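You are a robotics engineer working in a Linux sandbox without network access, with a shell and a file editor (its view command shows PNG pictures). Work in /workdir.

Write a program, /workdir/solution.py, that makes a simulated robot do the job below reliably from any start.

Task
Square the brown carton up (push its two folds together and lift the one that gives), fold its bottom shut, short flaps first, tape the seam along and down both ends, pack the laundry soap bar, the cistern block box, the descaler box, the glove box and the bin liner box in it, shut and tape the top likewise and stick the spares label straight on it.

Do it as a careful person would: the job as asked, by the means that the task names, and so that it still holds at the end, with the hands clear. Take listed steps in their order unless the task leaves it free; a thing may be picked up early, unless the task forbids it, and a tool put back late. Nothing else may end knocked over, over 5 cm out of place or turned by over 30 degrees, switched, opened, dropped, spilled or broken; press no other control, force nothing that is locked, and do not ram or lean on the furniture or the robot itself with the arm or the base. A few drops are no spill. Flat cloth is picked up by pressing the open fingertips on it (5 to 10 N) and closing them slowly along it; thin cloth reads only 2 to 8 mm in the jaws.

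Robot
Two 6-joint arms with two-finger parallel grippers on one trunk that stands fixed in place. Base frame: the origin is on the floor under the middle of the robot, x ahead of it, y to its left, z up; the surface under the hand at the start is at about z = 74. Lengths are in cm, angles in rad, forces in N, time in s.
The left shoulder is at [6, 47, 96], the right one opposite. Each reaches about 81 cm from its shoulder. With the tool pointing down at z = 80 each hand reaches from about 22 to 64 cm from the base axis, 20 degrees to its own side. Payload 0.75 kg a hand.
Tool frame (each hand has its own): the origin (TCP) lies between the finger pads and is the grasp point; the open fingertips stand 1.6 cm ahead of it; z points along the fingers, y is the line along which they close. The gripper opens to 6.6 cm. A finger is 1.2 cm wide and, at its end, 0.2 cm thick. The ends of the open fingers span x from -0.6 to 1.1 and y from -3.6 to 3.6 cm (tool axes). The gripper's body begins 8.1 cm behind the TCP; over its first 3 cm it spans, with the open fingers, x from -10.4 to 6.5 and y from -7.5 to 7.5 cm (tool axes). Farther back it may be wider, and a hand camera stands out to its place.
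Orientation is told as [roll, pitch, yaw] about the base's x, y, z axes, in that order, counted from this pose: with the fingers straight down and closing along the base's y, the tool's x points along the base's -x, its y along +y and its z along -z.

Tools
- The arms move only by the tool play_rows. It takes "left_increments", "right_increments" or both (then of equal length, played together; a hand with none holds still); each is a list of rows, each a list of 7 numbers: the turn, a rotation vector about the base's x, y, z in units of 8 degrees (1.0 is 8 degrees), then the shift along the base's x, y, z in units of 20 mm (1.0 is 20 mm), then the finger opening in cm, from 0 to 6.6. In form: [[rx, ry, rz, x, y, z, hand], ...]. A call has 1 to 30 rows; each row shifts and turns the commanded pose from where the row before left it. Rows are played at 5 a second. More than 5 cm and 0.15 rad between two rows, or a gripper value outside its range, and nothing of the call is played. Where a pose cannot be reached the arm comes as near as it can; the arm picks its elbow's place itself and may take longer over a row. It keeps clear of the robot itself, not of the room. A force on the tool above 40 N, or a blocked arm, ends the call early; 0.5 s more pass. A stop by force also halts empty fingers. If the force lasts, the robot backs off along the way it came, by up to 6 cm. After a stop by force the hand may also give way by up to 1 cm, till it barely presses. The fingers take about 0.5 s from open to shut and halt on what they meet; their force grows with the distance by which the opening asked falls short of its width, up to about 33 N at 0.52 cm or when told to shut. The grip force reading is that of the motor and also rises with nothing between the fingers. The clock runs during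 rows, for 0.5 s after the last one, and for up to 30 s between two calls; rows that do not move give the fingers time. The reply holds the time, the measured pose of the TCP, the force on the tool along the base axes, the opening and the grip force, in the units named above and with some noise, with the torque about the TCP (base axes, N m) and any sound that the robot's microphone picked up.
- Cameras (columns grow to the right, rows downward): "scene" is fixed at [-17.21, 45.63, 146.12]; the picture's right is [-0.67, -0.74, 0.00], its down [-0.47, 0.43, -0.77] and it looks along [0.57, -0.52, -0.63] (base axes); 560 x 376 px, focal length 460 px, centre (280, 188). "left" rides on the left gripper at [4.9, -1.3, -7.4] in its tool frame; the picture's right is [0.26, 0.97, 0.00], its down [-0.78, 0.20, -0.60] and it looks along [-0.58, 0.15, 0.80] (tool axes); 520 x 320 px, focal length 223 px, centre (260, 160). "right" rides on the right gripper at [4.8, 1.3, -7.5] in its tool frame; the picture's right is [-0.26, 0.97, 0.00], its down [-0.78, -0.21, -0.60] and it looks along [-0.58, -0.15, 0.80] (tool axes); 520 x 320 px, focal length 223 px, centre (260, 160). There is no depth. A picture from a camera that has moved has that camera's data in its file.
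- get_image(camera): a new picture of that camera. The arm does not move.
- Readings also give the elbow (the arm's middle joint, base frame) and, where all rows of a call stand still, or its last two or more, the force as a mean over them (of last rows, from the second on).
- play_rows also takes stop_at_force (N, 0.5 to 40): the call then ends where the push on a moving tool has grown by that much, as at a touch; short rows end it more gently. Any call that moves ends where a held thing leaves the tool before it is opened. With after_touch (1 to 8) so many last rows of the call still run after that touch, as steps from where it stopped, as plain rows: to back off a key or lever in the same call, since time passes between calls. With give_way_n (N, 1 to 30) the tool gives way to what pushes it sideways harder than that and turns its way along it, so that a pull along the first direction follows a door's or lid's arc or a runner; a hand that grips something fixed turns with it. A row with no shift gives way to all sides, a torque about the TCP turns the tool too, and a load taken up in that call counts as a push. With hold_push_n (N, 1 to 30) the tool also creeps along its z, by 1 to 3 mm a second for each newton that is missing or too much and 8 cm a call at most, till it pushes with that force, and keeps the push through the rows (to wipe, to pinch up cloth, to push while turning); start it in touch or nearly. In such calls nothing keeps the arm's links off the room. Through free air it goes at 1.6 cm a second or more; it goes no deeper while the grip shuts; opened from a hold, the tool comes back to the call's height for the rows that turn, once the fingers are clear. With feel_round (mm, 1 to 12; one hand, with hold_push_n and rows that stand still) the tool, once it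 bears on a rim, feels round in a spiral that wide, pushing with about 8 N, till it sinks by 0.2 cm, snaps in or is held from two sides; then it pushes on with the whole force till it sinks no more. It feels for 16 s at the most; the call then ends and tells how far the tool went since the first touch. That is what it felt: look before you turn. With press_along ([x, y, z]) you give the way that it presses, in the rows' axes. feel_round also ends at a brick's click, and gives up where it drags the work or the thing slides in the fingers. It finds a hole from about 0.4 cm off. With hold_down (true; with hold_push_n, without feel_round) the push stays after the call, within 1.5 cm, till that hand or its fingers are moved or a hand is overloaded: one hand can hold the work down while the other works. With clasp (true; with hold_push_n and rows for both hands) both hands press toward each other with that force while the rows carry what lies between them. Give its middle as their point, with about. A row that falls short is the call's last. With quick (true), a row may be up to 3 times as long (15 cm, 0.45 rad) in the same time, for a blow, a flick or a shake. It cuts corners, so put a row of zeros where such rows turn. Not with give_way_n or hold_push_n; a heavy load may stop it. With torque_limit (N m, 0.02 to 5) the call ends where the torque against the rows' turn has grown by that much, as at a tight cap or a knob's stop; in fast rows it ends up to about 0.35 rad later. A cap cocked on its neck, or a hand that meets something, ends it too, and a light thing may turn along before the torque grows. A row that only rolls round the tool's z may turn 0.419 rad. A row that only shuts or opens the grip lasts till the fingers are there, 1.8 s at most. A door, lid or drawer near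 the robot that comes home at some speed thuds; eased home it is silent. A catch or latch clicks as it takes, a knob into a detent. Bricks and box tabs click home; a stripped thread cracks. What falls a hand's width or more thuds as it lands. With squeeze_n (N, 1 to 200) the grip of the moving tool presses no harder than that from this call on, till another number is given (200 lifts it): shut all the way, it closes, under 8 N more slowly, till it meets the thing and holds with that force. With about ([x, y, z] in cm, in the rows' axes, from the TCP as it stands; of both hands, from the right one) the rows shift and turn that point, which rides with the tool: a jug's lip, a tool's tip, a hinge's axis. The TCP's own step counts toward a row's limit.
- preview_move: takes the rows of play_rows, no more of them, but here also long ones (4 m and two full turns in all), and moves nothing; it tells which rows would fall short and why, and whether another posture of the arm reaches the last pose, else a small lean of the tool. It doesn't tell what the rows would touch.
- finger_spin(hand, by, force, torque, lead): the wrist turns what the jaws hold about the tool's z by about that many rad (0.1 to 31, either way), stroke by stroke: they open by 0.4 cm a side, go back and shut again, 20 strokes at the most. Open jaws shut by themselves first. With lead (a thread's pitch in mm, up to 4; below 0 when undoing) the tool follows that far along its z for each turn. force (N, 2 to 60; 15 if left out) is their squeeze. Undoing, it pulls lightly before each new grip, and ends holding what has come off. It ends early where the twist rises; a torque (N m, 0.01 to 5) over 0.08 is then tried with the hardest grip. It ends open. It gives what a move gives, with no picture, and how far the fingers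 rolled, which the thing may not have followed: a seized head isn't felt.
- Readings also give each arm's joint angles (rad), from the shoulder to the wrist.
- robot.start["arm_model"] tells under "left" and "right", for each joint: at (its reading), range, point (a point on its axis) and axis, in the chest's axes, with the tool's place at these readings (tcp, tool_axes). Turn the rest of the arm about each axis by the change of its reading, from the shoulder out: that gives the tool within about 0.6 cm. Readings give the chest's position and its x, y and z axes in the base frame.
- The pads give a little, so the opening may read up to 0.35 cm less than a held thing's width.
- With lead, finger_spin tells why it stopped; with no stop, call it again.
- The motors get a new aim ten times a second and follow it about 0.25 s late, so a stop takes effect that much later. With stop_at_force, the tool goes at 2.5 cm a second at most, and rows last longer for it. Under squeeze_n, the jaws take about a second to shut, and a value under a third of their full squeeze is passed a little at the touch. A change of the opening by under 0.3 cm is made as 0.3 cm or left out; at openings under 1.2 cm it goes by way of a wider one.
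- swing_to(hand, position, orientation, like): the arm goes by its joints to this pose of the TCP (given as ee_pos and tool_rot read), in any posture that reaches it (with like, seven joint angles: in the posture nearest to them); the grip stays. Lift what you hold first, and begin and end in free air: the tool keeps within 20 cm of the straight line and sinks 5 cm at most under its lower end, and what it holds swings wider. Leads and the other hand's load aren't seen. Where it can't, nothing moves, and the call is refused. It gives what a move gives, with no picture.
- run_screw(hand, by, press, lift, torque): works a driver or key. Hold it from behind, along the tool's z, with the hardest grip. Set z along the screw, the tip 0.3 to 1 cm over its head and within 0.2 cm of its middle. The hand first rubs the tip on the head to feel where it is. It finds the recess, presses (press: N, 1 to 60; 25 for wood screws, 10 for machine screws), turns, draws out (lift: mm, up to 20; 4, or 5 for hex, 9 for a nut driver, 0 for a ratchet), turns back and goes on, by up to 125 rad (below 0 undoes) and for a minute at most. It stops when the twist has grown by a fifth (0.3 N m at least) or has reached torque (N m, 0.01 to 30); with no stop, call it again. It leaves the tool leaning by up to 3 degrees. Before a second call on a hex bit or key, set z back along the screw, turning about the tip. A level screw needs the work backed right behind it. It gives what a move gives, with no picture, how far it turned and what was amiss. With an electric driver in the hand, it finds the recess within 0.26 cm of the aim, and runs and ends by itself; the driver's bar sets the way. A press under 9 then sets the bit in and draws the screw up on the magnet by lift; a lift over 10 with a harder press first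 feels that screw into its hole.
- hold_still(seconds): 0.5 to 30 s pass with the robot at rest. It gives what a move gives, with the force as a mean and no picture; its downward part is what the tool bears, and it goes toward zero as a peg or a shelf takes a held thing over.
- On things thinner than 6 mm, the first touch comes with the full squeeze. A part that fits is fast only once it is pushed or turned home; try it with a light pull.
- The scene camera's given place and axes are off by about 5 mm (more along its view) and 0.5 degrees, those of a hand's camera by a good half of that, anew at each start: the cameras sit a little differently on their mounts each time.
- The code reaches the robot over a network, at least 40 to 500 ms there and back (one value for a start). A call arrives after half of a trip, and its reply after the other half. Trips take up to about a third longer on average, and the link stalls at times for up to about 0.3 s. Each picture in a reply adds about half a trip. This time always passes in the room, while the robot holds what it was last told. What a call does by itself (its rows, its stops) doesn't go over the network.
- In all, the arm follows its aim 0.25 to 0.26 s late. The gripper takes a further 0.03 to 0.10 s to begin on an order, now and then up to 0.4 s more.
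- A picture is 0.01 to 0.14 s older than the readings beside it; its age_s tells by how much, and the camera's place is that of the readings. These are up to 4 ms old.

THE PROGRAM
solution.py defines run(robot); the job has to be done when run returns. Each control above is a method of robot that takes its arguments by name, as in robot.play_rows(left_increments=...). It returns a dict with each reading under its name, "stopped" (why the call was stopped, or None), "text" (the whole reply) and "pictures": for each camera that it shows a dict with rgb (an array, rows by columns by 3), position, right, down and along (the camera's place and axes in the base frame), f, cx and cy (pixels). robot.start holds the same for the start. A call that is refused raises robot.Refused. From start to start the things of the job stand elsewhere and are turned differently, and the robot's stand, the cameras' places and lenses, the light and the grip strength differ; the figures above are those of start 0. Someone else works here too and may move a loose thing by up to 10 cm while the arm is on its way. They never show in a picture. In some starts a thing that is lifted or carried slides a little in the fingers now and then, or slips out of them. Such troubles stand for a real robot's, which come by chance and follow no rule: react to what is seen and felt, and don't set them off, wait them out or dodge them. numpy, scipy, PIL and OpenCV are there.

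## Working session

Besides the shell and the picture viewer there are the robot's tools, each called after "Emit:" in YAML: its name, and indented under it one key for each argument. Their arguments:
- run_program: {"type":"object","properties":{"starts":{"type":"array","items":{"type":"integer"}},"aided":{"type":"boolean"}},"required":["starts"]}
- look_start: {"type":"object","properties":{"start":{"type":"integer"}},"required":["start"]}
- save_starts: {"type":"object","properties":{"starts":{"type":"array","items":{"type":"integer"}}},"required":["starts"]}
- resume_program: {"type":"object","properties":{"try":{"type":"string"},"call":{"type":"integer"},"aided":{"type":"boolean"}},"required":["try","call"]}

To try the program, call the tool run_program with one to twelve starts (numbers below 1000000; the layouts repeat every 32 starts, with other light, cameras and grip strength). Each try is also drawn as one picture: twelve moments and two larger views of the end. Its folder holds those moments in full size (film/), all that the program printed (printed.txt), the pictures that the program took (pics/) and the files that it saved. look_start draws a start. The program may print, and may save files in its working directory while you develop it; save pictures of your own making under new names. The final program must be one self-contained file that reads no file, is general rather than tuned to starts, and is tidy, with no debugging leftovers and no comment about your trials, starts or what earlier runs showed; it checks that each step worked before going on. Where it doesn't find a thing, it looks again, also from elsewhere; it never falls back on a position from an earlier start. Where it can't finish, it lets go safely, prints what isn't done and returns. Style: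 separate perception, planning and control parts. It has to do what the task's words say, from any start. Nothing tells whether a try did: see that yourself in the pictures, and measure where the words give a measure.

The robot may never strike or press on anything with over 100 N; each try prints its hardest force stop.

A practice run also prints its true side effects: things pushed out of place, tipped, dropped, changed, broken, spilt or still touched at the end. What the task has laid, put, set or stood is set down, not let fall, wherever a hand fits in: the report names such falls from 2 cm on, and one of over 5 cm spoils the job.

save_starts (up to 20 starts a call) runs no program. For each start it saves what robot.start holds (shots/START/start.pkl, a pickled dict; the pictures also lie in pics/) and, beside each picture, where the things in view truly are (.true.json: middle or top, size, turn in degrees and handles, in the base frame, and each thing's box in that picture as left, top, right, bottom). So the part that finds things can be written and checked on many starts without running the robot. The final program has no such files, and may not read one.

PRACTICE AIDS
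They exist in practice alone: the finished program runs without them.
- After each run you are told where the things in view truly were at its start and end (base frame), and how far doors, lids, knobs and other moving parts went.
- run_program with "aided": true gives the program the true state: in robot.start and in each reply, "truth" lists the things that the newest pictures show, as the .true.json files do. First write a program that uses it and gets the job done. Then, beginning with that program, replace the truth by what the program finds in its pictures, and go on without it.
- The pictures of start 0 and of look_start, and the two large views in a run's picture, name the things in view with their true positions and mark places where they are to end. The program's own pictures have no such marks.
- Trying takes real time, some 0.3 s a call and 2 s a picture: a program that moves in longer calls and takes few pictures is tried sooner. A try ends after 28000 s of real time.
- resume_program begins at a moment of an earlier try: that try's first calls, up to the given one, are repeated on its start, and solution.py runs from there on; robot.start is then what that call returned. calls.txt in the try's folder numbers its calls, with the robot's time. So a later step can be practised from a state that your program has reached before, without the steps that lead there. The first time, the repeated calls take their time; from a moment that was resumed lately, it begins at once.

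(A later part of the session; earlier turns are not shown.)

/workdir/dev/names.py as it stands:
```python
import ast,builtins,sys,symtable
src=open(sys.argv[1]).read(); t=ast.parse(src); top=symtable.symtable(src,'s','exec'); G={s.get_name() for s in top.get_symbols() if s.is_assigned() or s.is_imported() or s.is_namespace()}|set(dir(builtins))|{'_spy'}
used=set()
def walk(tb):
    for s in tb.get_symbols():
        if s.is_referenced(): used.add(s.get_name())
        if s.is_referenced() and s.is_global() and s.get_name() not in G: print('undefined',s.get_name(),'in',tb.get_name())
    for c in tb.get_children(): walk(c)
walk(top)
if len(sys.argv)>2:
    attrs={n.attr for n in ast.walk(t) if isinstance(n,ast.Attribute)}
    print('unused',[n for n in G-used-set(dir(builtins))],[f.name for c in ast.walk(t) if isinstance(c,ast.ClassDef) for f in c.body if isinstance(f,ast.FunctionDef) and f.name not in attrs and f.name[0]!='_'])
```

```bash
cd /workdir && cat src/c_travel.py src/d_site.py; cat src/[a-f]*_*.py > solution.py; python3 dev/names.py solution.py; python3 -m pyflakes solution.py 2>/dev/null; awk 'length>135' solution.py | wc -l
```

```text
# ======================================================================
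# Planning: free moves
# ======================================================================

LINK_RADIUS = 4.5


def pedestal(hand):
    return Block(shoulder(hand) - 6 * Z, np.eye(3), (16, 16, 20))


def body_balls(hand, q, grip, load=None):
    """Centres and radii of balls that cover an arm, its gripper and its load."""
    p, R, points, _ = forward(hand, q)
    local = gripper_points(grip) if load is None else np.vstack([gripper_points(grip), load])
    links = np.vstack([np.linspace(points[0], points[2], 7)[4:], np.linspace(points[2], points[3], 8)[1:]])
    return np.vstack([local @ R.T + p, links]), np.r_[np.zeros(len(local)), np.full(len(links), LINK_RADIUS)]


class Room:
    """What one arm has to keep clear of."""

    def __init__(self, hand, blocks, other_arm, grip, load):
        self.hand, self.grip, self.load = hand, grip, load
        self.blocks = [pedestal(hand), *blocks]
        self.other_arm = other_arm

    def clearance(self, q):
        centres, radii = body_balls(self.hand, q, self.grip, self.load)
        gaps = [centres[:, 2] - TABLE] + [b.distance(centres) for b in self.blocks]
        if self.other_arm is not None:
            gaps.append((cdist(centres, self.other_arm[0]) - self.other_arm[1]).min(1) - 2.0)
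        return (np.min(gaps, axis=0) - radii).min()

    def is_free(self, a, b, margin):
        """Whether the straight way in joint space keeps the margin, or what its ends have of it."""
        n = int(np.abs((b - a) * (60, 60, 45, 25, 25, 20)).sum() / 4) + 2
        first, last = (min(margin, self.clearance(q) - 0.3) for q in (a, b))
        order = sorted(range(1, n), key=lambda k: (k % 4, abs(k - n / 2)))
        return all(self.clearance(a + (b - a) * k / n) >= min(margin, first + 0.2 * (k - 1), last + 0.2 * (n - 1 - k))
                   for k in order)

    def route(self, start, goal, margin=2.5):
        """Joint-space waypoints from start to goal, or None."""
        if self.is_free(start, goal, margin):
            return [start, goal]
        stops = []
        for q in (start, goal):
            p, R = forward(self.hand, q)[:2]
            inward = unit((shoulder(self.hand) - p) * (1, 1, 0))
            for by in (6 * Z, -7 * R[:, 2], 10 * Z + 6 * inward, 18 * Z + 12 * inward, 8 * Z + 15 * SIDE[self.hand]):
                stops += postures(self.hand, Pose(p + by, R, 0))
        rng = np.random.default_rng(0)
        for spread in np.linspace(0.15, 0.7, 60):
            q = start + (goal - start) * rng.uniform() + rng.normal(0, spread, 6) - vec(0, 0.3, 0, 0, 0, 0)
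            stops.append(np.clip(q, JOINT_LOW + 0.25, JOINT_HIGH - 0.1))
        nodes = [start, goal] + [q for q in stops if abs(q[4]) > 0.3 and self.clearance(q) > margin + 0.5]
        cost = cdist(*[np.array(nodes) * (2, 2, 1.5, 0.7, 1, 0.5)] * 2) + 0.3
        checked = {(0, 1)}
        cost[0, 1] = np.inf
        for _ in range(300):
            before = csgraph.dijkstra(cost, indices=0, return_predecessors=True)[1]
            if before[1] < 0:
                return None
            chain = [1]
            while chain[0] != 0:
                chain.insert(0, before[chain[0]])
            for a, b in zip(chain, chain[1:]):
                if (a, b) not in checked and not self.is_free(nodes[a], nodes[b], margin):
                    cost[a, b] = np.inf
                    break
                checked.add((a, b))
            else:
                return [nodes[k] for k in chain]
        return None


def joint_steps(hand, a, b):
    """An eased run of joint angles from a (left out) to b, each step fit for a row."""
    n = 2
    while True:
        run = [a + (b - a) * (1 - np.cos(np.pi * k / n)) / 2 for k in range(n + 1)]
        poses = [forward(hand, q)[:2] for q in run]
        if np.abs(np.diff(run, axis=0)).max() < 0.2 and all(
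                np.linalg.norm(u[0] - v[0]) < 3.2 and np.trace(u[1] @ v[1].T) > 1 + 2 * np.cos(0.12)
                for u, v in zip(poses, poses[1:])):
            return run[1:]
        n += 1 + n // 6


def straight_stretch(run):
    """Where the wrist first comes nearly straight in a run of joint angles, and where it is past that."""
    bends = np.abs(np.array(run)[:, 4])
    first = next(iter(np.flatnonzero(bends < 0.22)), len(run))
    past = next((k for k in range(first, len(run)) if bends[k] > 0.22), len(run) - 1)
    return (first, past) if bends.min() < 0.12 or first < past < len(run) - 1 else (len(run), len(run))


class Way:
    """Paths of the hands and the points that their load passes: how freely the arms follow them, and what is in the way."""

    def __init__(self, paths, load=(), ignore=()):
        self.freedom, self.ignore = min(ease(hand, path) for hand, path in paths), ignore
        hands = np.array([gripper_points(pose.grip) @ pose.R.T + pose.p for _, path in paths for pose in path])
        wrists = [pedestal(hand).distance([pose.p - HAND_LENGTH * pose.R[:, 2] for pose in path]) for hand, path in paths]
        self.headroom = 0.3 + min(hands[:, 2 * len(FINGER):, 2].min() - TABLE, np.concatenate(wrists).min() - LINK_RADIUS)
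        self.points = np.vstack([*hands, *load])

    def gap(self, blocks):
        return min(block.distance(self.points).min() for block in blocks)

    def blocked_by(self, world):
        return [name for name in ITEMS if name in world.things and name not in self.ignore and self.gap(world.bulk(name)) < 1]

    def cost(self, world):
        if self.freedom < 0.03:
            return np.inf
        room = min(self.headroom, self.gap(world.obstacles([*ITEMS, *self.ignore])))
        return 0.5 * len(self.blocked_by(world)) + 10 * max(0, 0.15 - self.freedom) + 4 * max(0, 1.3 - room) ** 2


def carried(block, path):
    """The points that a block passes when it rides with the tool from a path's first pose on."""
    held = Frame(*path[0][:2]).into(block.surface())
    return [Frame(*pose[:2]).out(held) for pose in path]


def easiest(world, options, way_of):
    """The option whose way costs least, that way and its cost. Options come in the order of preference."""
    best = None
    for option in options:
        way = way_of(option)
        cost = way.cost(world)
        if best is None or cost < best[2] - 0.05:
            best = option, way, cost
        if cost < 0.05:
            break
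    return best


# ======================================================================
# Planning: what goes where on the table
# ======================================================================

EASY, FEASIBLE = 0.4, 3.0


def prints(world, name, start, goal):
    """The points that a thing passes as it slides from one place to another."""
    ends = [(*start.p, start.yaw), (*goal.p, start.yaw + wrap(goal.yaw - start.yaw))]
    return [block.surface() for key in np.linspace(*ends, 12) for block in world.bulk(name, upright(*key))]


def standing_way(bed, goal):
    return max((standing_up(bed, goal, lean) for lean in (0, 15, 30)), key=lambda path: min(0.3, ease("right", path[::3])))


def squaring_room(flat, bed, skew, goal):
    """The hands' paths from the flat carton to the one that stands at the goal, and the points that it passes."""
    keys, up = sum(squaring_keys(flat, bed, skew).values(), []), standing_way(bed, goal)[::2]
    points = np.vstack([tube_points(*key) for key in keys if not key.gap])
    return ([(hand, sweep(partial(fold_pose, hand), keys, 2, 0.15)) for hand in HANDS] + [("right", up)],
            [points[points[:, 2] > TABLE + 2.5]] + carried(lying_tube(bed).bulk, up))


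def squaring_options(flat):
    """Where the opened carton may be laid to be stood up from there, and how the left hand may be skewed to open it."""
    return [(upright(x, flat.p[1] + aside, TABLE, yaw), skew)
            for yaw, aside, x, skew in product((-90, -80), (-2, -5, 1), (38, 41, 35), (0, 12, -12))]


def plan_squaring(world, goal):
    flat = world.things[FLAT]
    return easiest(world, squaring_options(flat), lambda option: Way(*squaring_room(flat, *option, goal), [FLAT]))


def plan_sliding(world, goal):
    """A place near the flat carton where it can be opened as it is turned, or else where it can be turned square."""
    flat = world.things[FLAT]

    def shifting(place):
        paths, load = squaring_room(place, *squaring_options(place)[0], goal)
        return Way(paths, load + prints(world, FLAT, flat, place), [FLAT])

    def turning(place):
        unturned = Frame(place.p, flat.R)
        return Way(sliding_paths(unturned, place).items(),
                   prints(world, FLAT, flat, unturned) + prints(world, FLAT, unturned, place), [FLAT])
    spots = sorted(product(max(35, world.near_edge + 10) + vec(0, 2, 4, 6), range(-22, -3, 2), [TABLE]),
                   key=lambda spot: np.linalg.norm(spot - flat.p))
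    plan = easiest(world, [Frame(spot, flat.R) for spot in spots], shifting)
    return plan if plan[2] < FEASIBLE - 1 else easiest(world, [upright(*spot, -90) for spot in spots], turning)


def carton_places(world):
    """Where the carton is worked on: in the reach of both hands and to the right of the label feeder.

    Where it would overhang the table, it stands farther out and nearer to the arm that has to stretch most.
    """
    feeder = np.vstack([block.surface() for name in (FEEDER, LABEL) for block in world.bulk(name)])
    out = np.clip((world.near_edge - 25) / 4.5, 0, 1)
    wanted = {"bottom": vec(35, -6.5, 1) + out * vec(3.5, -3, -3), "packing": vec(33.3, -6.5, -3) + out * vec(3.2, 2, 0),
              "top": vec(39.8, -6.5, -3) + out * vec(0.7, -1.5, 0)}
    return {name: upright(x, (feeder[feeder[:, 0] < x + 14, 1] - 11.5).min(initial=y), TABLE, yaw)
            for name, (x, y, yaw) in wanted.items()}


def work_way(*places):
    """The room that the carton takes at its places, and the hands when they tip it over."""
    first = places[0]
    keys = sum(tipping_keys(upturned(first).rim, upright(41, first.p[1], TABLE, first.yaw)).values(), [])
    return Way([(hand, sweep(partial(clasp_pose, hand), keys, 2, 0.15)) for hand in HANDS],
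               [place.block(span((-14.5, -11, 0), (14.5, 11, 2))).surface(2) for place in places])


def gun_way(gun):
    turned = gun_turned(gun, gun_turn(gun))
    up = gun_raising(turned, GUN_IN_TOOL)[::3]
    return Way([("right", up)], [turned.out(GUN_BODY)] + [Frame(*pose[:2]).out(GUN_IN_TOOL.out(GUN_BODY)) for pose in up], [GUN])


def fetching_paths(gun, home, along, turn, back):
    """Paths that hoist the gun from wherever it lies, and that lay it at its home the right side up."""
    return gun_hoisting(gun, along, turn, back), gun_hoisting(home, along, turn + 180 * (gun.R[2, 2] < 0), 4)[::-1]


def plan_fetching(world, home, gun):
    def way(option):
        passed = [tipped(gun, pitch, option[2] * pitch / 88).out(GUN_BODY) for pitch in (40, 65, 88)]
        return Way([("right", path[::2]) for path in fetching_paths(gun, home, *option)], passed, [GUN])
    return easiest(world, product((-10, -7), (0, 180), (12, 24, 0)), way)[0]


def plan_toppling(world, home, gun):
    def way(option):
        up, down, _ = toppling_paths(gun, home, *option)
        return Way([("right", path[::2]) for path in (advance(up[0]._replace(grip=OPEN)) + up, down)], ignore=[GUN])
    return easiest(world, product((0, 180), (-1, 1), (0, 20, -20, 40, -40), (0, 180)), way)[0]


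def plan_grip(world, name, item, grips):
    return easiest(world, grips, lambda grip: Way([(ITEMS[name].hand, item_reach(item, *grip))], ignore=[name, FLAT]))


def packing_grips(name):
    return [(SLOTS[name].ahead, SLOTS[name].tilt, turn) for turn in (0, 180)]


ANY_GRIP = [(ahead, tilt, turn, lean) for lean, tilt, ahead, turn in product((0, 18, -18), (0, 15, -15, 30), (0, 2, -2), (0, 180))]


def plan_parking(world, name, grip, reserved):
    """The nearest free spot where a small box is off the reserved ways and can be gripped for packing."""
    item, hand = world.things[name], ITEMS[name].hand
    taken = np.vstack([way.points for way in reserved] + [block.surface(1) for block in world.obstacles([name])])
    taken = KDTree(taken[taken[:, 2] < TABLE + 6, :2])
    places = grid(upright(0, 0, item.p[2], 0), np.arange(24, 62, 2), np.arange(4, 82, 2) * SIDE[hand][1]).reshape(-1, 3)
    places = places[np.argsort(np.linalg.norm(places - item.p, axis=1))]
    for room in (3.5, 1.5):
        for place, turn in product(places[taken.query(places[:, :2])[0] > room + 2], (0, 30, -30, 60, -60, 90)):
            spot = Block(place, rot(Z, heading(place - shoulder(hand)) + turn - grip[2]), item.size)
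            if (taken.query(spot.surface()[:, :2])[0].min() > room and world.on_table(spot.surface(20), 0.5)
                    and plan_grip(world, name, spot, [grip])[2] < 0.05
                    and plan_grip(world, name, spot, packing_grips(name))[2] < 0.05):
                return spot
    raise Failure(f"there is no room for the {name}")
1
```

Emit:
run_program:
  starts: [158,159,160,161,162,163,164,165,166,167,168,169]

```text
start 158: the program ran to its end; ended at 1930 s after 767 calls; force stops 0; side effects: none; picture: runs/173_start158/film.png
truly, at the start (base frame, cm): brown carton middle [42.5, -14.8, 74.2], turned -95.0 degrees; laundry soap bar middle [37.3, 5.0, 75.7], turned -6.0 degrees; brown carton inside top [37.8, -14.4, 82.8], turned -95.0 degrees; cistern block box middle [38.5, 13.3, 75.5], turned 1.0 degrees; descaler box middle [31.3, 21.3, 75.8], turned 0.0 degrees; glove box middle [28.3, -45.9, 75.9], turned -4.0 degrees; bin liner box middle [43.4, -47.6, 76.0], turned -4.0 degrees; spares label middle [50.3, 14.8, 81.5], turned -79.0 degrees; brown carton back wall middle [41.0, -31.7, 75.2], turned to 178.0 degrees (shut 90.0, open 0.0); brown carton back bottom flap middle [31.4, -30.9, 75.2], turned to 0.0 degrees (shut 90.0, open 0.0); brown carton left bottom flap middle [33.6, -10.5, 74.9], turned to 0.0 degrees (shut 90.0, open 0.0); label feeder middle [52.9, 15.3, 77.7], turned -79.0 degrees; brown carton left wall middle [42.8, -11.3, 74.9], turned to 2.0 degrees (shut 90.0, open 0.0); brown carton back top flap middle [50.6, -32.5, 75.2], turned to 0.0 degrees (shut 90.0, open 0.0); brown carton front bottom flap middle [32.9, -13.9, 74.2], turned to 0.0 degrees (shut 90.0, open 0.0); brown carton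 left top flap middle [52.0, -12.1, 74.9], turned to 0.0 degrees (shut 90.0, open 0.0)
truly, at the end (base frame, cm): brown carton middle [40.6, 2.9, 79.5], turned -4.0 degrees; spares label middle [41.6, -2.5, 85.0], turned -95.0 degrees; red tape gun middle [40.0, -60.1, 76.9], turned 4.0 degrees; brown carton back wall middle [40.1, -14.5, 79.5], turned to 92.2 degrees (shut 90.0, open 0.0); brown carton back top flap middle [40.4, -10.2, 84.8], turned to 90.1 degrees (shut 90.0, open 0.0)
truly, parts that move: brown carton back wall turns from 90 (shut) to 0 (open) degrees: 178 at the start, 45 to 178 on the way, 92.2 at the end; brown carton back bottom flap turns from 90 (shut) to 0 (open) degrees: 0 at the start, -6.3 to 90.3 on the way, 90 at the end; brown carton left bottom flap turns from 90 (shut) to 0 (open) degrees: 0 at the start, -0.6 to 136 on the way, 89.7 at the end; brown carton left wall turns from 90 (shut) to 0 (open) degrees: 2 at the start, 2 to 135 on the way, 87.8 at the end; brown carton back top flap turns from 90 (shut) to 0 (open) degrees: 0 at the start, -1.4 to 90.3 on the way, 90.1 at the end; brown carton front bottom flap turns from 90 (shut) to 0 (open) degrees: 0 at the start, -0.1 to 90.3 on the way, 90 at the end; brown carton left top flap turns from 90 (shut) to 0 (open) degrees: 0 at the start, -0.7 to 128.7 on the way, 90 at the end; brown carton front top flap turns from 90 (shut) to 0 (open) degrees: 0 at the start, -1.5 to 90.3 on the way, 90.3 at the end
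The carton is packed, taped and labelled.

start 159: the program ran to its end; ended at 2410 s after 826 calls; force stops 0; side effects: none; picture: runs/173_start159/film.png
truly, at the start (base frame, cm): brown carton middle [41.7, -13.7, 74.2], turned -70.0 degrees; laundry soap bar middle [27.6, 5.6, 75.7], turned 171.0 degrees; brown carton inside top [37.3, -15.3, 82.8], turned -70.0 degrees; cistern block box middle [36.3, 14.5, 75.5], turned 8.0 degrees; descaler box middle [29.6, 26.5, 75.8], turned 168.0 degrees; glove box middle [28.8, -43.4, 75.9], turned 29.0 degrees; bin liner box middle [49.4, -48.8, 76.0], turned 22.0 degrees; spares label middle [50.5, 9.1, 81.5], turned -94.0 degrees; brown carton back bottom flap middle [38.3, -32.9, 75.2], turned to 0.0 degrees (shut 90.0, open 0.0); brown carton back wall middle [47.4, -29.7, 75.2], turned to 178.0 degrees (shut 90.0, open 0.0); brown carton left wall middle [40.6, -10.4, 74.9], turned to 2.0 degrees (shut 90.0, open 0.0); brown carton left bottom flap middle [31.8, -13.5, 74.9], turned to 0.0 degrees (shut 90.0, open 0.0); label feeder middle [53.1, 9.0, 77.7], turned -94.0 degrees; brown carton back top flap middle [56.5, -26.5, 75.2], turned to 0.0 degrees (shut 90.0, open 0.0); brown carton left top flap middle [49.3, -7.3, 74.9], turned to 0.0 degrees (shut 90.0, open 0.0); brown carton front bottom flap middle [32.6, -16.9, 74.2], turned to 0.0 degrees (shut 90.0, open 0.0)
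truly, at the end (base frame, cm): brown carton middle [39.6, -0.2, 79.5], turned -3.0 degrees; spares label middle [40.5, -6.7, 85.0], turned -94.0 degrees; red tape gun middle [38.6, -64.7, 76.9], turned 9.0 degrees; brown carton back wall middle [39.3, -17.5, 79.5], turned to 91.9 degrees (shut 90.0, open 0.0); brown carton back top flap middle [39.5, -13.2, 84.8], turned to 90.1 degrees (shut 90.0, open 0.0); brown carton left top flap middle [31.6, -8.4, 84.4], turned to 89.8 degrees (shut 90.0, open 0.0)
truly, parts that move: brown carton back bottom flap turns from 90 (shut) to 0 (open) degrees: 0 at the start, -2.7 to 90.3 on the way, 90 at the end; brown carton back wall turns from 90 (shut) to 0 (open) degrees: 178 at the start, 45 to 178 on the way, 91.9 at the end; brown carton left wall turns from 90 (shut) to 0 (open) degrees: 2 at the start, 2 to 135 on the way, 88.1 at the end; brown carton left bottom flap turns from 90 (shut) to 0 (open) degrees: 0 at the start, 0 to 136.4 on the way, 89.7 at the end; brown carton back top flap turns from 90 (shut) to 0 (open) degrees: 0 at the start, -1.4 to 90.3 on the way, 90.1 at the end; brown carton left top flap turns from 90 (shut) to 0 (open) degrees: 0 at the start, -0.8 to 127.6 on the way, 89.8 at the end; brown carton front bottom flap turns from 90 (shut) to 0 (open) degrees: 0 at the start, 0 to 90.3 on the way, 90 at the end; brown carton front top flap turns from 90 (shut) to 0 (open) degrees: 0 at the start, -1.4 to 90.3 on the way, 90.1 at the end
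The carton is packed, taped and labelled.

start 160: the program ran to its end; ended at 2607 s after 1048 calls; force stops 0; side effects: none; picture: runs/173_start160/film.png
truly, at the start (base frame, cm): brown carton middle [37.3, -2.0, 74.2], turned -77.0 degrees; laundry soap bar middle [43.0, 17.2, 75.7], turned 16.0 degrees; brown carton inside top [32.7, -3.0, 82.8], turned -77.0 degrees; cistern block box middle [50.9, 35.1, 75.5], turned -167.0 degrees; descaler box middle [34.7, 29.3, 75.8], turned 161.0 degrees; glove box middle [46.1, -34.0, 75.9], turned 0.0 degrees; bin liner box middle [59.2, -32.0, 76.0], turned 16.0 degrees; spares label middle [57.9, 20.6, 81.5], turned -105.0 degrees; brown carton back bottom flap middle [31.7, -20.7, 75.2], turned to 0.0 degrees (shut 90.0, open 0.0); brown carton back wall middle [41.1, -18.5, 75.2], turned to 178.0 degrees (shut 90.0, open 0.0); brown carton left wall middle [36.5, 1.5, 74.9], turned to 2.0 degrees (shut 90.0, open 0.0); brown carton front bottom flap middle [27.9, -4.1, 74.2], turned to 0.0 degrees (shut 90.0, open 0.0); brown carton left top flap middle [45.5, 3.5, 74.9], turned to 0.0 degrees (shut 90.0, open 0.0); brown carton left bottom flap middle [27.5, -0.6, 74.9], turned to 0.0 degrees (shut 90.0, open 0.0); label feeder middle [60.4, 20.0, 77.7], turned -105.0 degrees; brown carton back top flap middle [50.5, -16.4, 75.2], turned to 0.0 degrees (shut 90.0, open 0.0)
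truly, at the end (base frame, cm): brown carton middle [31.1, 1.3, 79.5], turned 11.0 degrees; spares label middle [34.8, -4.6, 85.3], turned -79.0 degrees; red tape gun middle [43.2, -53.3, 76.9], turned 12.0 degrees; brown carton back wall middle [34.9, -15.6, 79.5], turned to 92.2 degrees (shut 90.0, open 0.0); brown carton back top flap middle [34.1, -11.4, 84.9], turned to 88.8 degrees (shut 90.0, open 0.0); brown carton left top flap middle [25.2, -8.5, 84.4], turned to 89.7 degrees (shut 90.0, open 0.0); brown carton left wall middle [21.0, -9.4, 79.5], turned to 87.8 degrees (shut 90.0, open 0.0)
truly, parts that move: brown carton back bottom flap turns from 90 (shut) to 0 (open) degrees: 0 at the start, -1.7 to 90.3 on the way, 90 at the end; brown carton back wall turns from 90 (shut) to 0 (open) degrees: 178 at the start, 45 to 178 on the way, 92.2 at the end; brown carton left wall turns from 90 (shut) to 0 (open) degrees: 2 at the start, 2 to 135 on the way, 87.8 at the end; brown carton front bottom flap turns from 90 (shut) to 0 (open) degrees: 0 at the start, -0.7 to 90.3 on the way, 90.1 at the end; brown carton left top flap turns from 90 (shut) to 0 (open) degrees: 0 at the start, 0 to 125.9 on the way, 89.7 at the end; brown carton left bottom flap turns from 90 (shut) to 0 (open) degrees: 0 at the start, 0 to 136.4 on the way, 89.7 at the end; brown carton back top flap turns from 90 (shut) to 0 (open) degrees: 0 at the start, -1.1 to 90.3 on the way, 88.8 at the end; brown carton front top flap turns from 90 (shut) to 0 (open) degrees: 0 at the start, -1.4 to 90.3 on the way, 87.8 at the end
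Trying again: the right arm is held up on its way.
Trying again: a move ended early (stopped in row 9 (right hand): the held thing left the tool; the commanded pose is now the measured one).
Trying again: the tape gun has slid in the fingers.
Trying again: the tape gun has slid in the fingers.
Trying again: a move ended early (out of reach).
Trying again: a move ended early (out of reach).
Trying again: a move ended early (out of reach).
Given up: a move ended early (out of reach). Not done: stick the label on; see that the label is straight; leave the tape gun as it lay.

start 161: the program ran to its end; ended at 1568 s after 639 calls; force stops 0; side effects: none; picture: runs/173_start161/film.png
truly, at the start (base frame, cm): brown carton middle [38.5, -7.5, 74.2], turned -90.0 degrees; laundry soap bar middle [30.0, 10.5, 75.7], turned -2.0 degrees; brown carton inside top [33.8, -7.5, 82.8], turned -90.0 degrees; cistern block box middle [28.0, 22.9, 75.5], turned -54.0 degrees; descaler box middle [39.0, 29.9, 75.8], turned -53.0 degrees; glove box middle [30.0, -42.8, 75.9], turned 1.0 degrees; bin liner box middle [45.0, -42.8, 76.0], turned -2.0 degrees; spares label middle [47.0, 18.0, 81.5], turned -90.0 degrees; label feeder middle [49.6, 18.0, 77.7], turned -90.0 degrees; brown carton left bottom flap middle [29.3, -4.0, 74.9], turned to 0.0 degrees (shut 90.0, open 0.0); brown carton left wall middle [38.5, -4.0, 74.9], turned to 2.0 degrees (shut 90.0, open 0.0); brown carton front bottom flap middle [28.9, -7.5, 74.2], turned to 0.0 degrees (shut 90.0, open 0.0); brown carton left top flap middle [47.7, -4.0, 74.9], turned to 0.0 degrees (shut 90.0, open 0.0); brown carton back wall middle [38.5, -24.5, 75.2], turned to 178.0 degrees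 (shut 90.0, open 0.0); brown carton back bottom flap middle [28.9, -24.5, 75.2], turned to 0.0 degrees (shut 90.0, open 0.0); brown carton right wall middle [38.5, -28.0, 74.5], turned to 2.0 degrees (shut 90.0, open 0.0)
truly, at the end (base frame, cm): brown carton middle [41.1, 3.2, 79.5], turned -8.0 degrees; spares label middle [47.0, 18.0, 81.5], turned -90.0 degrees; brown carton back top flap middle [39.9, -10.7, 87.4], turned to 53.2 degrees (shut 90.0, open 0.0); brown carton back wall middle [39.4, -14.1, 79.5], turned to 92.3 degrees (shut 90.0, open 0.0); label feeder middle [49.6, 18.0, 77.7], turned -90.0 degrees
truly, parts that move: brown carton left bottom flap turns from 90 (shut) to 0 (open) degrees: 0 at the start, 0 to 134.4 on the way, 89.7 at the end; brown carton left wall turns from 90 (shut) to 0 (open) degrees: 2 at the start, 2 to 135 on the way, 87.7 at the end; brown carton front bottom flap turns from 90 (shut) to 0 (open) degrees: 0 at the start, -1.5 to 90.3 on the way, 89.6 at the end; brown carton left top flap turns from 90 (shut) to 0 (open) degrees: 0 at the start, -1.1 to 129.8 on the way, 88.9 at the end; brown carton back wall turns from 90 (shut) to 0 (open) degrees: 178 at the start, 45 to 178 on the way, 92.3 at the end; brown carton back bottom flap turns from 90 (shut) to 0 (open) degrees: 0 at the start, -2.3 to 90.3 on the way, 90 at the end; brown carton right wall turns from 90 (shut) to 0 (open) degrees: 2 at the start, 2 to 135 on the way, 87.7 at the end; brown carton front top flap turns from 90 (shut) to 0 (open) degrees: 0 at the start, -1.4 to 90 on the way, 53 at the end
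Trying again: a swing ended early (stopped (right hand): the held thing left the tool; the commanded pose is now the measured one).
Given up: the right arm finds no way to where it has to go. Not done: fold and tape the long top flaps; lay the tape gun down; stick the label on; see that the label is straight; leave the tape gun as it lay.

start 162: the program ran to its end; ended at 1937 s after 739 calls; force stops 0; side effects: none; picture: runs/173_start162/film.png
truly, at the start (base frame, cm): laundry soap bar middle [42.8, 18.4, 75.7], turned -98.0 degrees; brown carton inside top [38.8, -2.5, 82.8], turned -90.0 degrees; cistern block box middle [33.8, 40.9, 75.5], turned -90.0 degrees; descaler box middle [32.4, 23.9, 75.8], turned 7.0 degrees; glove box middle [35.0, -37.8, 75.9], turned 1.0 degrees; bin liner box middle [57.2, -37.2, 76.0], turned 26.0 degrees; spares label middle [52.0, 23.0, 81.5], turned -90.0 degrees; brown carton back bottom flap middle [33.9, -19.5, 75.2], turned to 0.0 degrees (shut 90.0, open 0.0); brown carton front bottom flap middle [33.9, -2.5, 74.2], turned to 0.0 degrees (shut 90.0, open 0.0); brown carton left bottom flap middle [34.3, 1.0, 74.9], turned to 0.0 degrees (shut 90.0, open 0.0); brown carton back wall middle [43.5, -19.5, 75.2], turned to 178.0 degrees (shut 90.0, open 0.0); brown carton left wall middle [43.5, 1.0, 74.9], turned to 2.0 degrees (shut 90.0, open 0.0); brown carton back top flap middle [53.1, -19.5, 75.2], turned to 0.0 degrees (shut 90.0, open 0.0); brown carton front top flap middle [53.1, -2.5, 74.2], turned to 0.0 degrees (shut 90.0, open 0.0); brown carton left top flap middle [52.7, 1.0, 74.9], turned to 0.0 degrees (shut 90.0, open 0.0); label feeder middle [54.6, 23.0, 77.7],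 turned -90.0 degrees
truly, at the end (base frame, cm): brown carton middle [39.0, 2.6, 79.5], turned -4.0 degrees; spares label middle [39.5, -2.8, 85.0], turned -96.0 degrees; red tape gun middle [46.7, -50.4, 76.9], turned 18.0 degrees; brown carton back wall middle [38.4, -14.7, 79.5], turned to 92.2 degrees (shut 90.0, open 0.0); brown carton back top flap middle [38.7, -10.4, 84.8], turned to 90.1 degrees (shut 90.0, open 0.0); label feeder middle [54.6, 23.0, 77.7], turned -90.0 degrees
truly, parts that move: brown carton back bottom flap turns from 90 (shut) to 0 (open) degrees: 0 at the start, -2.1 to 90.3 on the way, 90.1 at the end; brown carton front bottom flap turns from 90 (shut) to 0 (open) degrees: 0 at the start, 0 to 90.3 on the way, 90 at the end; brown carton left bottom flap turns from 90 (shut) to 0 (open) degrees: 0 at the start, 0 to 134 on the way, 89.7 at the end; brown carton back wall turns from 90 (shut) to 0 (open) degrees: 178 at the start, 45 to 178 on the way, 92.2 at the end; brown carton left wall turns from 90 (shut) to 0 (open) degrees: 2 at the start, 2 to 135 on the way, 87.8 at the end; brown carton back top flap turns from 90 (shut) to 0 (open) degrees: 0 at the start, -1.2 to 90.3 on the way, 90.1 at the end; brown carton front top flap turns from 90 (shut) to 0 (open) degrees: 0 at the start, -1.1 to 90.3 on the way, 90.3 at the end; brown carton left top flap turns from 90 (shut) to 0 (open) degrees: 0 at the start, -0.4 to 126.1 on the way, 90 at the end
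The carton is packed, taped and labelled.

start 163: the program ran to its end; ended at 1962 s after 793 calls; force stops 0; side effects: none; picture: runs/173_start163/film.png
truly, at the start (base frame, cm): laundry soap bar middle [38.6, 15.0, 75.7], turned -14.0 degrees; brown carton inside top [40.8, -3.3, 82.8], turned -87.0 degrees; cistern block box middle [38.2, 25.9, 75.5], turned -20.0 degrees; descaler box middle [39.4, 38.0, 75.8], turned 43.0 degrees; glove box middle [35.6, -36.7, 75.9], turned -23.0 degrees; bin liner box middle [59.1, -39.0, 76.0], turned -164.0 degrees; spares label middle [49.8, 27.4, 81.5], turned -84.0 degrees; brown carton left bottom flap middle [36.1, 0.0, 74.9], turned to 0.0 degrees (shut 90.0, open 0.0); brown carton left wall middle [45.3, 0.4, 74.9], turned to 2.0 degrees (shut 90.0, open 0.0); brown carton front bottom flap middle [35.9, -3.6, 74.2], turned to 0.0 degrees (shut 90.0, open 0.0); label feeder middle [52.4, 27.7, 77.7], turned -84.0 degrees; brown carton left top flap middle [54.5, 0.9, 74.9], turned to 0.0 degrees (shut 90.0, open 0.0); brown carton back bottom flap middle [36.7, -20.5, 75.2], turned to 0.0 degrees (shut 90.0, open 0.0); brown carton front top flap middle [55.1, -2.6, 74.2], turned to 0.0 degrees (shut 90.0, open 0.0); brown carton back wall middle [46.3, -20.1, 75.2], turned to 178.0 degrees (shut 90.0, open 0.0); brown carton right wall middle [46.5, -23.6, 74.5], turned to 2.0 degrees (shut 90.0, open 0.0)
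truly, at the end (base frame, cm): brown carton middle [40.2, 2.3, 79.5], turned -1.0 degrees; spares label middle [41.2, -3.6, 85.0], turned -94.0 degrees; red tape gun middle [48.7, -54.5, 76.9], turned -15.0 degrees; label feeder middle [52.4, 27.7, 77.7], turned -84.0 degrees; brown carton back wall middle [40.4, -15.1, 79.5], turned to 92.2 degrees (shut 90.0, open 0.0); brown carton back top flap middle [40.5, -10.8, 84.8], turned to 90.1 degrees (shut 90.0, open 0.0); brown carton left top flap middle [32.4, -6.0, 84.4], turned to 89.9 degrees (shut 90.0, open 0.0)
truly, parts that move: brown carton left bottom flap turns from 90 (shut) to 0 (open) degrees: 0 at the start, 0 to 136.7 on the way, 89.7 at the end; brown carton left wall turns from 90 (shut) to 0 (open) degrees: 2 at the start, 2 to 135 on the way, 87.8 at the end; brown carton front bottom flap turns from 90 (shut) to 0 (open) degrees: 0 at the start, 0 to 90.3 on the way, 90 at the end; brown carton left top flap turns from 90 (shut) to 0 (open) degrees: 0 at the start, -0.2 to 127.6 on the way, 89.9 at the end; brown carton back bottom flap turns from 90 (shut) to 0 (open) degrees: 0 at the start, -2.5 to 90.3 on the way, 90.1 at the end; brown carton front top flap turns from 90 (shut) to 0 (open) degrees: 0 at the start, -1.4 to 90.3 on the way, 90.2 at the end; brown carton back wall turns from 90 (shut) to 0 (open) degrees: 178 at the start, 45 to 178 on the way, 92.2 at the end; brown carton right wall turns from 90 (shut) to 0 (open) degrees: 2 at the start, 2 to 135 on the way, 87.8 at the end
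Trying again: a move ended early (stopped in row 9 (right hand): the held thing left the tool; the commanded pose is now the measured one).
The carton is packed, taped and labelled.

start 164: the program ran to its end; ended at 2345 s after 803 calls; force stops 0; side effects: none; picture: runs/173_start164/film.png
truly, at the start (base frame, cm): laundry soap bar middle [28.4, 20.2, 75.7], turned -20.0 degrees; brown carton inside top [37.7, -2.8, 82.8], turned -107.0 degrees; cistern block box middle [41.0, 40.5, 75.5], turned 108.0 degrees; descaler box middle [29.3, 35.7, 75.8], turned -134.0 degrees; glove box middle [29.7, -37.7, 75.9], turned -2.0 degrees; bin liner box middle [46.1, -38.2, 76.0], turned -12.0 degrees; spares label middle [43.8, 20.7, 81.5], turned -93.0 degrees; brown carton back bottom flap middle [27.9, -17.5, 75.2], turned to 0.0 degrees (shut 90.0, open 0.0); brown carton back wall middle [37.1, -20.4, 75.2], turned to 178.0 degrees (shut 90.0, open 0.0); brown carton right bottom flap middle [27.2, -21.0, 74.5], turned to -0.0 degrees (shut 90.0, open 0.0); brown carton front bottom flap middle [33.0, -1.3, 74.2], turned to 0.0 degrees (shut 90.0, open 0.0); brown carton right wall middle [36.0, -23.8, 74.5], turned to 2.0 degrees (shut 90.0, open 0.0); brown carton left bottom flap middle [34.4, 1.9, 74.9], turned to 0.0 degrees (shut 90.0, open 0.0); brown carton left wall middle [43.2, -0.9, 74.9], turned to 2.0 degrees (shut 90.0, open 0.0); brown carton back top flap middle [46.3, -23.3, 75.2], turned to 0.0 degrees (shut 90.0, open 0.0); brown carton front top flap middle [51.4, -7.1, 74.2], turned to 0.0 degrees (shut 90.0, open 0.0)
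truly, at the end (base frame, cm): brown carton middle [40.0, 2.4, 79.5], turned -4.0 degrees; spares label middle [40.4, -3.5, 85.0], turned -94.0 degrees; red tape gun middle [47.9, -53.0, 76.9], turned -11.0 degrees; label feeder middle [46.4, 20.6, 77.7], turned -93.0 degrees; brown carton back wall middle [39.3, -14.9, 79.5], turned to 92.3 degrees (shut 90.0, open 0.0); brown carton back top flap middle [39.7, -10.6, 84.8], turned to 90.0 degrees (shut 90.0, open 0.0)
truly, parts that move: brown carton back bottom flap turns from 90 (shut) to 0 (open) degrees: 0 at the start, -1.5 to 90.3 on the way, 90 at the end; brown carton back wall turns from 90 (shut) to 0 (open) degrees: 178 at the start, 45 to 178 on the way, 92.3 at the end; brown carton right bottom flap turns from 90 (shut) to 0 (open) degrees: -0 at the start, -0 to 134.1 on the way, 89.7 at the end; brown carton front bottom flap turns from 90 (shut) to 0 (open) degrees: 0 at the start, 0 to 90.3 on the way, 90 at the end; brown carton right wall turns from 90 (shut) to 0 (open) degrees: 2 at the start, 2 to 88.4 on the way, 87.7 at the end; brown carton left bottom flap turns from 90 (shut) to 0 (open) degrees: 0 at the start, 0 to 138.5 on the way, 89.7 at the end; brown carton left wall turns from 90 (shut) to 0 (open) degrees: 2 at the start, 2 to 135 on the way, 87.7 at the end; brown carton back top flap turns from 90 (shut) to 0 (open) degrees: 0 at the start, -1.4 to 90.3 on the way, 90 at the end
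The carton is packed, taped and labelled.

start 165: the program ran to its end; ended at 2185 s after 791 calls; force stops 0; side effects: none; picture: runs/173_start165/film.png
truly, at the start (base frame, cm): brown carton middle [39.0, 8.6, 74.2], turned -94.0 degrees; laundry soap bar middle [37.9, 29.2, 75.7], turned -54.0 degrees; cistern block box middle [34.4, 43.8, 75.5], turned 100.0 degrees; descaler box middle [51.8, 50.2, 75.8], turned -159.0 degrees; glove box middle [36.4, -30.1, 75.9], turned -22.0 degrees; bin liner box middle [50.3, -24.6, 76.0], turned 33.0 degrees; spares label middle [54.0, 34.2, 81.5], turned -86.0 degrees; brown carton back bottom flap middle [28.3, -7.8, 75.2], turned to 0.0 degrees (shut 90.0, open 0.0); brown carton back wall middle [37.9, -8.4, 75.2], turned to 178.0 degrees (shut 90.0, open 0.0); brown carton front bottom flap middle [29.4, 9.2, 74.2], turned to 0.0 degrees (shut 90.0, open 0.0); brown carton left bottom flap middle [30.0, 12.7, 74.9], turned to 0.0 degrees (shut 90.0, open 0.0); brown carton left wall middle [39.2, 12.1, 74.9], turned to 2.0 degrees (shut 90.0, open 0.0); brown carton back top flap middle [47.5, -9.0, 75.2], turned to 0.0 degrees (shut 90.0, open 0.0); brown carton front top flap middle [48.6, 7.9, 74.2], turned to 0.0 degrees (shut 90.0, open 0.0); brown carton left top flap middle [48.5, 11.5, 74.9], turned to 0.0 degrees (shut 90.0, open 0.0); label feeder middle [56.6, 34.4, 77.7], turned -86.0 degrees
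truly, at the end (base frame, cm): brown carton middle [40.3, 2.1, 79.5], turned -1.0 degrees; spares label middle [40.2, -3.9, 85.1], turned -90.0 degrees; red tape gun middle [48.9, -44.3, 76.9], turned -3.0 degrees; label feeder middle [56.6, 34.4, 77.7], turned -86.0 degrees; brown carton back wall middle [40.5, -15.3, 79.5], turned to 92.3 degrees (shut 90.0, open 0.0); brown carton back top flap middle [40.6, -11.0, 84.8], turned to 90.1 degrees (shut 90.0, open 0.0); brown carton left top flap middle [32.5, -6.3, 84.4], turned to 89.8 degrees (shut 90.0, open 0.0)
truly, parts that move: brown carton back bottom flap turns from 90 (shut) to 0 (open) degrees: 0 at the start, -2.4 to 90.3 on the way, 90 at the end; brown carton back wall turns from 90 (shut) to 0 (open) degrees: 178 at the start, 45 to 178 on the way, 92.3 at the end; brown carton front bottom flap turns from 90 (shut) to 0 (open) degrees: 0 at the start, 0 to 90.3 on the way, 90 at the end; brown carton left bottom flap turns from 90 (shut) to 0 (open) degrees: 0 at the start, 0 to 133.5 on the way, 89.7 at the end; brown carton left wall turns from 90 (shut) to 0 (open) degrees: 2 at the start, 2 to 135 on the way, 87.7 at the end; brown carton back top flap turns from 90 (shut) to 0 (open) degrees: 0 at the start, -1.2 to 90.3 on the way, 90.1 at the end; brown carton front top flap turns from 90 (shut) to 0 (open) degrees: 0 at the start, -1.5 to 90.3 on the way, 89.5 at the end; brown carton left top flap turns from 90 (shut) to 0 (open) degrees: 0 at the start, -1 to 129.2 on the way, 89.8 at the end
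Trying again: a move ended early (stopped in row 5 (right hand): the held thing left the tool; the commanded pose is now the measured one).
The carton is packed, taped and labelled.

start 166: the program ran to its end; ended at 1965 s after 737 calls; force stops 0; side effects: none; picture: runs/173_start166/film.png
truly, at the start (base frame, cm): brown carton middle [43.5, -2.5, 74.2], turned -90.0 degrees; laundry soap bar middle [35.0, 15.5, 75.7], turned -2.0 degrees; brown carton inside top [38.8, -2.5, 82.8], turned -90.0 degrees; cistern block box middle [28.3, 35.7, 75.5], turned 93.0 degrees; descaler box middle [39.8, 39.2, 75.8], turned 147.0 degrees; glove box middle [35.0, -37.8, 75.9], turned 1.0 degrees; bin liner box middle [55.1, -39.1, 76.0], turned -2.0 degrees; spares label middle [52.0, 23.0, 81.5], turned -90.0 degrees; brown carton back bottom flap middle [33.9, -19.5, 75.2], turned to 0.0 degrees (shut 90.0, open 0.0); brown carton back wall middle [43.5, -19.5, 75.2], turned to 178.0 degrees (shut 90.0, open 0.0); brown carton front bottom flap middle [33.9, -2.5, 74.2], turned to 0.0 degrees (shut 90.0, open 0.0); brown carton left bottom flap middle [34.3, 1.0, 74.9], turned to 0.0 degrees (shut 90.0, open 0.0); brown carton left wall middle [43.5, 1.0, 74.9], turned to 2.0 degrees (shut 90.0, open 0.0); brown carton back top flap middle [53.1, -19.5, 75.2], turned to 0.0 degrees (shut 90.0, open 0.0); brown carton front top flap middle [53.1, -2.5, 74.2], turned to 0.0 degrees (shut 90.0, open 0.0); label feeder middle [54.6, 23.0, 77.7], turned -90.0 degrees
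truly, at the end (base frame, cm): brown carton middle [39.7, 2.1, 79.5], turned -2.0 degrees; spares label middle [40.4, -3.5, 85.0], turned -92.0 degrees; red tape gun middle [46.9, -50.6, 76.9], turned 16.0 degrees; brown carton back wall middle [39.7, -15.2, 79.5], turned to 92.2 degrees (shut 90.0, open 0.0); brown carton back top flap middle [39.9, -10.9, 84.8], turned to 90.1 degrees (shut 90.0, open 0.0); label feeder middle [54.6, 23.0, 77.7], turned -90.0 degrees; brown carton left top flap middle [31.8, -6.1, 84.4], turned to 89.8 degrees (shut 90.0, open 0.0)
truly, parts that move: brown carton back bottom flap turns from 90 (shut) to 0 (open) degrees: 0 at the start, -1.4 to 90.3 on the way, 90 at the end; brown carton back wall turns from 90 (shut) to 0 (open) degrees: 178 at the start, 45 to 178 on the way, 92.2 at the end; brown carton front bottom flap turns from 90 (shut) to 0 (open) degrees: 0 at the start, -1.5 to 90.3 on the way, 89.8 at the end; brown carton left bottom flap turns from 90 (shut) to 0 (open) degrees: 0 at the start, 0 to 133.4 on the way, 89.7 at the end; brown carton left wall turns from 90 (shut) to 0 (open) degrees: 2 at the start, 2 to 135 on the way, 87.8 at the end; brown carton back top flap turns from 90 (shut) to 0 (open) degrees: 0 at the start, -1.1 to 90.3 on the way, 90.1 at the end; brown carton front top flap turns from 90 (shut) to 0 (open) degrees: 0 at the start, -1.4 to 90.3 on the way, 90.1 at the end; brown carton left top flap turns from 90 (shut) to 0 (open) degrees: 0 at the start, -0.7 to 128.1 on the way, 89.8 at the end
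The carton is packed, taped and labelled.

start 167: the program ran to its end; ended at 1981 s after 744 calls; force stops 0; side effects: none; picture: runs/173_start167/film.png
truly, at the start (base frame, cm): laundry soap bar middle [32.5, 15.1, 75.7], turned -89.0 degrees; brown carton inside top [31.7, -3.4, 82.8], turned -102.0 degrees; cistern block box middle [32.5, 24.4, 75.5], turned 5.0 degrees; descaler box middle [27.0, 34.9, 75.8], turned 3.0 degrees; glove box middle [30.3, -37.6, 75.9], turned 15.0 degrees; bin liner box middle [52.4, -35.3, 76.0], turned -13.0 degrees; spares label middle [47.4, 21.3, 81.5], turned -114.0 degrees; brown carton back wall middle [32.8, -21.0, 75.2], turned to 178.0 degrees (shut 90.0, open 0.0); brown carton back top flap middle [42.2, -23.1, 75.2], turned to 0.0 degrees (shut 90.0, open 0.0); brown carton left bottom flap middle [28.1, 0.9, 74.9], turned to 0.0 degrees (shut 90.0, open 0.0); brown carton left wall middle [37.1, -1.0, 74.9], turned to 2.0 degrees (shut 90.0, open 0.0); brown carton back bottom flap middle [23.3, -19.0, 75.2], turned to 0.0 degrees (shut 90.0, open 0.0); label feeder middle [49.7, 20.3, 77.7], turned -114.0 degrees; brown carton front bottom flap middle [26.9, -2.4, 74.2], turned to 0.0 degrees (shut 90.0, open 0.0); brown carton front top flap middle [45.8, -6.5, 74.2], turned to 0.0 degrees (shut 90.0, open 0.0); brown carton left top flap middle [46.1, -3.0, 74.9], turned to 0.0 degrees (shut 90.0, open 0.0)
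truly, at the end (base frame, cm): brown carton middle [39.8, 2.8, 79.5], turned -3.0 degrees; spares label middle [40.3, -3.5, 85.0], turned -94.0 degrees; red tape gun middle [39.5, -55.0, 76.9], turned 21.0 degrees; brown carton back wall middle [39.5, -14.6, 79.5], turned to 92.3 degrees (shut 90.0, open 0.0); brown carton back top flap middle [39.7, -10.3, 84.8], turned to 90.1 degrees (shut 90.0, open 0.0); label feeder middle [49.7, 20.3, 77.7], turned -114.0 degrees
truly, parts that move: brown carton back wall turns from 90 (shut) to 0 (open) degrees: 178 at the start, 45 to 178 on the way, 92.3 at the end; brown carton back top flap turns from 90 (shut) to 0 (open) degrees: 0 at the start, -1.9 to 90.3 on the way, 90.1 at the end; brown carton left bottom flap turns from 90 (shut) to 0 (open) degrees: 0 at the start, 0 to 135.9 on the way, 89.7 at the end; brown carton left wall turns from 90 (shut) to 0 (open) degrees: 2 at the start, 2 to 135 on the way, 87.7 at the end; brown carton back bottom flap turns from 90 (shut) to 0 (open) degrees: 0 at the start, -2.3 to 90.3 on the way, 90 at the end; brown carton front bottom flap turns from 90 (shut) to 0 (open) degrees: 0 at the start, -1 to 90.3 on the way, 90 at the end; brown carton front top flap turns from 90 (shut) to 0 (open) degrees: 0 at the start, -1.4 to 90.3 on the way, 89.9 at the end; brown carton left top flap turns from 90 (shut) to 0 (open) degrees: 0 at the start, -0.8 to 129.3 on the way, 89.8 at the end
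The carton is packed, taped and labelled.

start 168: the program ran to its end; ended at 1899 s after 764 calls; force stops 0; side effects: none; picture: runs/173_start168/film.png
truly, at the start (base frame, cm): brown carton middle [30.9, -8.4, 74.2], turned -87.0 degrees; laundry soap bar middle [28.2, 11.0, 75.7], turned -3.0 degrees; brown carton inside top [26.2, -8.6, 82.8], turned -87.0 degrees; cistern block box middle [30.3, 23.2, 75.5], turned -144.0 degrees; descaler box middle [50.2, 34.2, 75.8], turned -35.0 degrees; glove box middle [35.3, -41.9, 75.9], turned 177.0 degrees; bin liner box middle [54.9, -29.4, 76.0], turned 117.0 degrees; spares label middle [52.1, 20.2, 81.5], turned -92.0 degrees; brown carton back wall middle [31.8, -25.4, 75.2], turned to 178.0 degrees (shut 90.0, open 0.0); brown carton left wall middle [30.8, -4.9, 74.9], turned to 2.0 degrees (shut 90.0, open 0.0); brown carton back bottom flap middle [22.1, -25.8, 75.2], turned to 0.0 degrees (shut 90.0, open 0.0); brown carton back top flap middle [41.4, -24.9, 75.2], turned to 0.0 degrees (shut 90.0, open 0.0); brown carton front top flap middle [40.6, -7.9, 74.2], turned to 0.0 degrees (shut 90.0, open 0.0); brown carton left bottom flap middle [21.5, -5.3, 74.9], turned to 0.0 degrees (shut 90.0, open 0.0); brown carton left top flap middle [40.0, -4.4, 74.9], turned to 0.0 degrees (shut 90.0, open 0.0); label feeder middle [54.7, 20.1, 77.7], turned -92.0 degrees
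truly, at the end (base frame, cm): brown carton middle [39.6, 2.4, 79.5], turned -4.0 degrees; spares label middle [39.9, -3.2, 85.0], turned -94.0 degrees; red tape gun middle [44.0, -59.3, 76.9], turned 4.0 degrees; brown carton back wall middle [39.1, -15.0, 79.5], turned to 92.2 degrees (shut 90.0, open 0.0); brown carton back top flap middle [39.4, -10.7, 84.8], turned to 90.1 degrees (shut 90.0, open 0.0); label feeder middle [54.7, 20.2, 77.7], turned -92.0 degrees
truly, parts that move: brown carton back wall turns from 90 (shut) to 0 (open) degrees: 178 at the start, 45 to 178 on the way, 92.2 at the end; brown carton left wall turns from 90 (shut) to 0 (open) degrees: 2 at the start, 2 to 135 on the way, 87.8 at the end; brown carton back bottom flap turns from 90 (shut) to 0 (open) degrees: 0 at the start, -2.4 to 90.3 on the way, 90 at the end; brown carton back top flap turns from 90 (shut) to 0 (open) degrees: 0 at the start, -2 to 90.3 on the way, 90.1 at the end; brown carton front top flap turns from 90 (shut) to 0 (open) degrees: 0 at the start, -1.4 to 90.3 on the way, 90.2 at the end; brown carton left bottom flap turns from 90 (shut) to 0 (open) degrees: 0 at the start, -0.1 to 137.2 on the way, 89.7 at the end; brown carton left top flap turns from 90 (shut) to 0 (open) degrees: 0 at the start, -0.1 to 125.9 on the way, 89.9 at the end; brown carton front bottom flap turns from 90 (shut) to 0 (open) degrees: 0 at the start, 0 to 90.3 on the way, 90 at the end
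The carton is packed, taped and labelled.

start 169: the program ran to its end; ended at 1905 s after 799 calls; force stops 0; side effects: none; picture: runs/173_start169/film.png
truly, at the start (base frame, cm): laundry soap bar middle [26.5, 32.8, 75.7], turned 66.0 degrees; brown carton inside top [27.8, -6.9, 82.8], turned -70.0 degrees; cistern block box middle [51.0, 28.9, 75.5], turned 170.0 degrees; descaler box middle [37.9, 15.3, 75.8], turned 51.0 degrees; glove box middle [38.7, -39.5, 75.9], turned -1.0 degrees; bin liner box middle [55.1, -40.8, 76.0], turned -14.0 degrees; spares label middle [50.0, 12.9, 81.5], turned -88.0 degrees; brown carton left top flap middle [39.8, 1.1, 74.9], turned to 0.0 degrees (shut 90.0, open 0.0); brown carton left wall middle [31.1, -2.0, 74.9], turned to 2.0 degrees (shut 90.0, open 0.0); brown carton front top flap middle [41.3, -2.1, 74.2], turned to 0.0 degrees (shut 90.0, open 0.0); label feeder middle [52.6, 13.1, 77.7], turned -88.0 degrees; brown carton back wall middle [38.0, -21.3, 75.2], turned to 178.0 degrees (shut 90.0, open 0.0); brown carton back top flap middle [47.1, -18.1, 75.2], turned to 0.0 degrees (shut 90.0, open 0.0); brown carton left bottom flap middle [22.4, -5.1, 74.9], turned to 0.0 degrees (shut 90.0, open 0.0); brown carton back bottom flap middle [28.9, -24.6, 75.2], turned to 0.0 degrees (shut 90.0, open 0.0); carton leaflet middle [78.3, -17.5, 87.3], turned -96.0 degrees
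truly, at the end (base frame, cm): brown carton middle [40.8, 2.3, 79.5], turned -4.0 degrees; spares label middle [40.5, -3.6, 85.0], turned -94.0 degrees; red tape gun middle [47.2, -64.0, 76.9], turned 0.0 degrees; brown carton back wall middle [40.2, -15.1, 79.5], turned to 92.3 degrees (shut 90.0, open 0.0); brown carton back top flap middle [40.5, -10.7, 84.8], turned to 90.1 degrees (shut 90.0, open 0.0); brown carton left top flap middle [32.7, -5.7, 84.4], turned to 89.9 degrees (shut 90.0, open 0.0)
truly, parts that move: brown carton left top flap turns from 90 (shut) to 0 (open) degrees: 0 at the start, -1.5 to 128.3 on the way, 89.9 at the end; brown carton left wall turns from 90 (shut) to 0 (open) degrees: 2 at the start, 2 to 135 on the way, 87.7 at the end; brown carton front top flap turns from 90 (shut) to 0 (open) degrees: 0 at the start, -1.3 to 90.3 on the way, 90.1 at the end; brown carton back wall turns from 90 (shut) to 0 (open) degrees: 178 at the start, 45 to 178 on the way, 92.3 at the end; brown carton back top flap turns from 90 (shut) to 0 (open) degrees: 0 at the start, -1.1 to 90.3 on the way, 90.1 at the end; brown carton left bottom flap turns from 90 (shut) to 0 (open) degrees: 0 at the start, 0 to 138 on the way, 89.7 at the end; brown carton back bottom flap turns from 90 (shut) to 0 (open) degrees: 0 at the start, -2.3 to 90.3 on the way, 90.1 at the end; brown carton front bottom flap turns from 90 (shut) to 0 (open) degrees: 0 at the start, 0 to 90.3 on the way, 90 at the end
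The carton is packed, taped and labelled.
```

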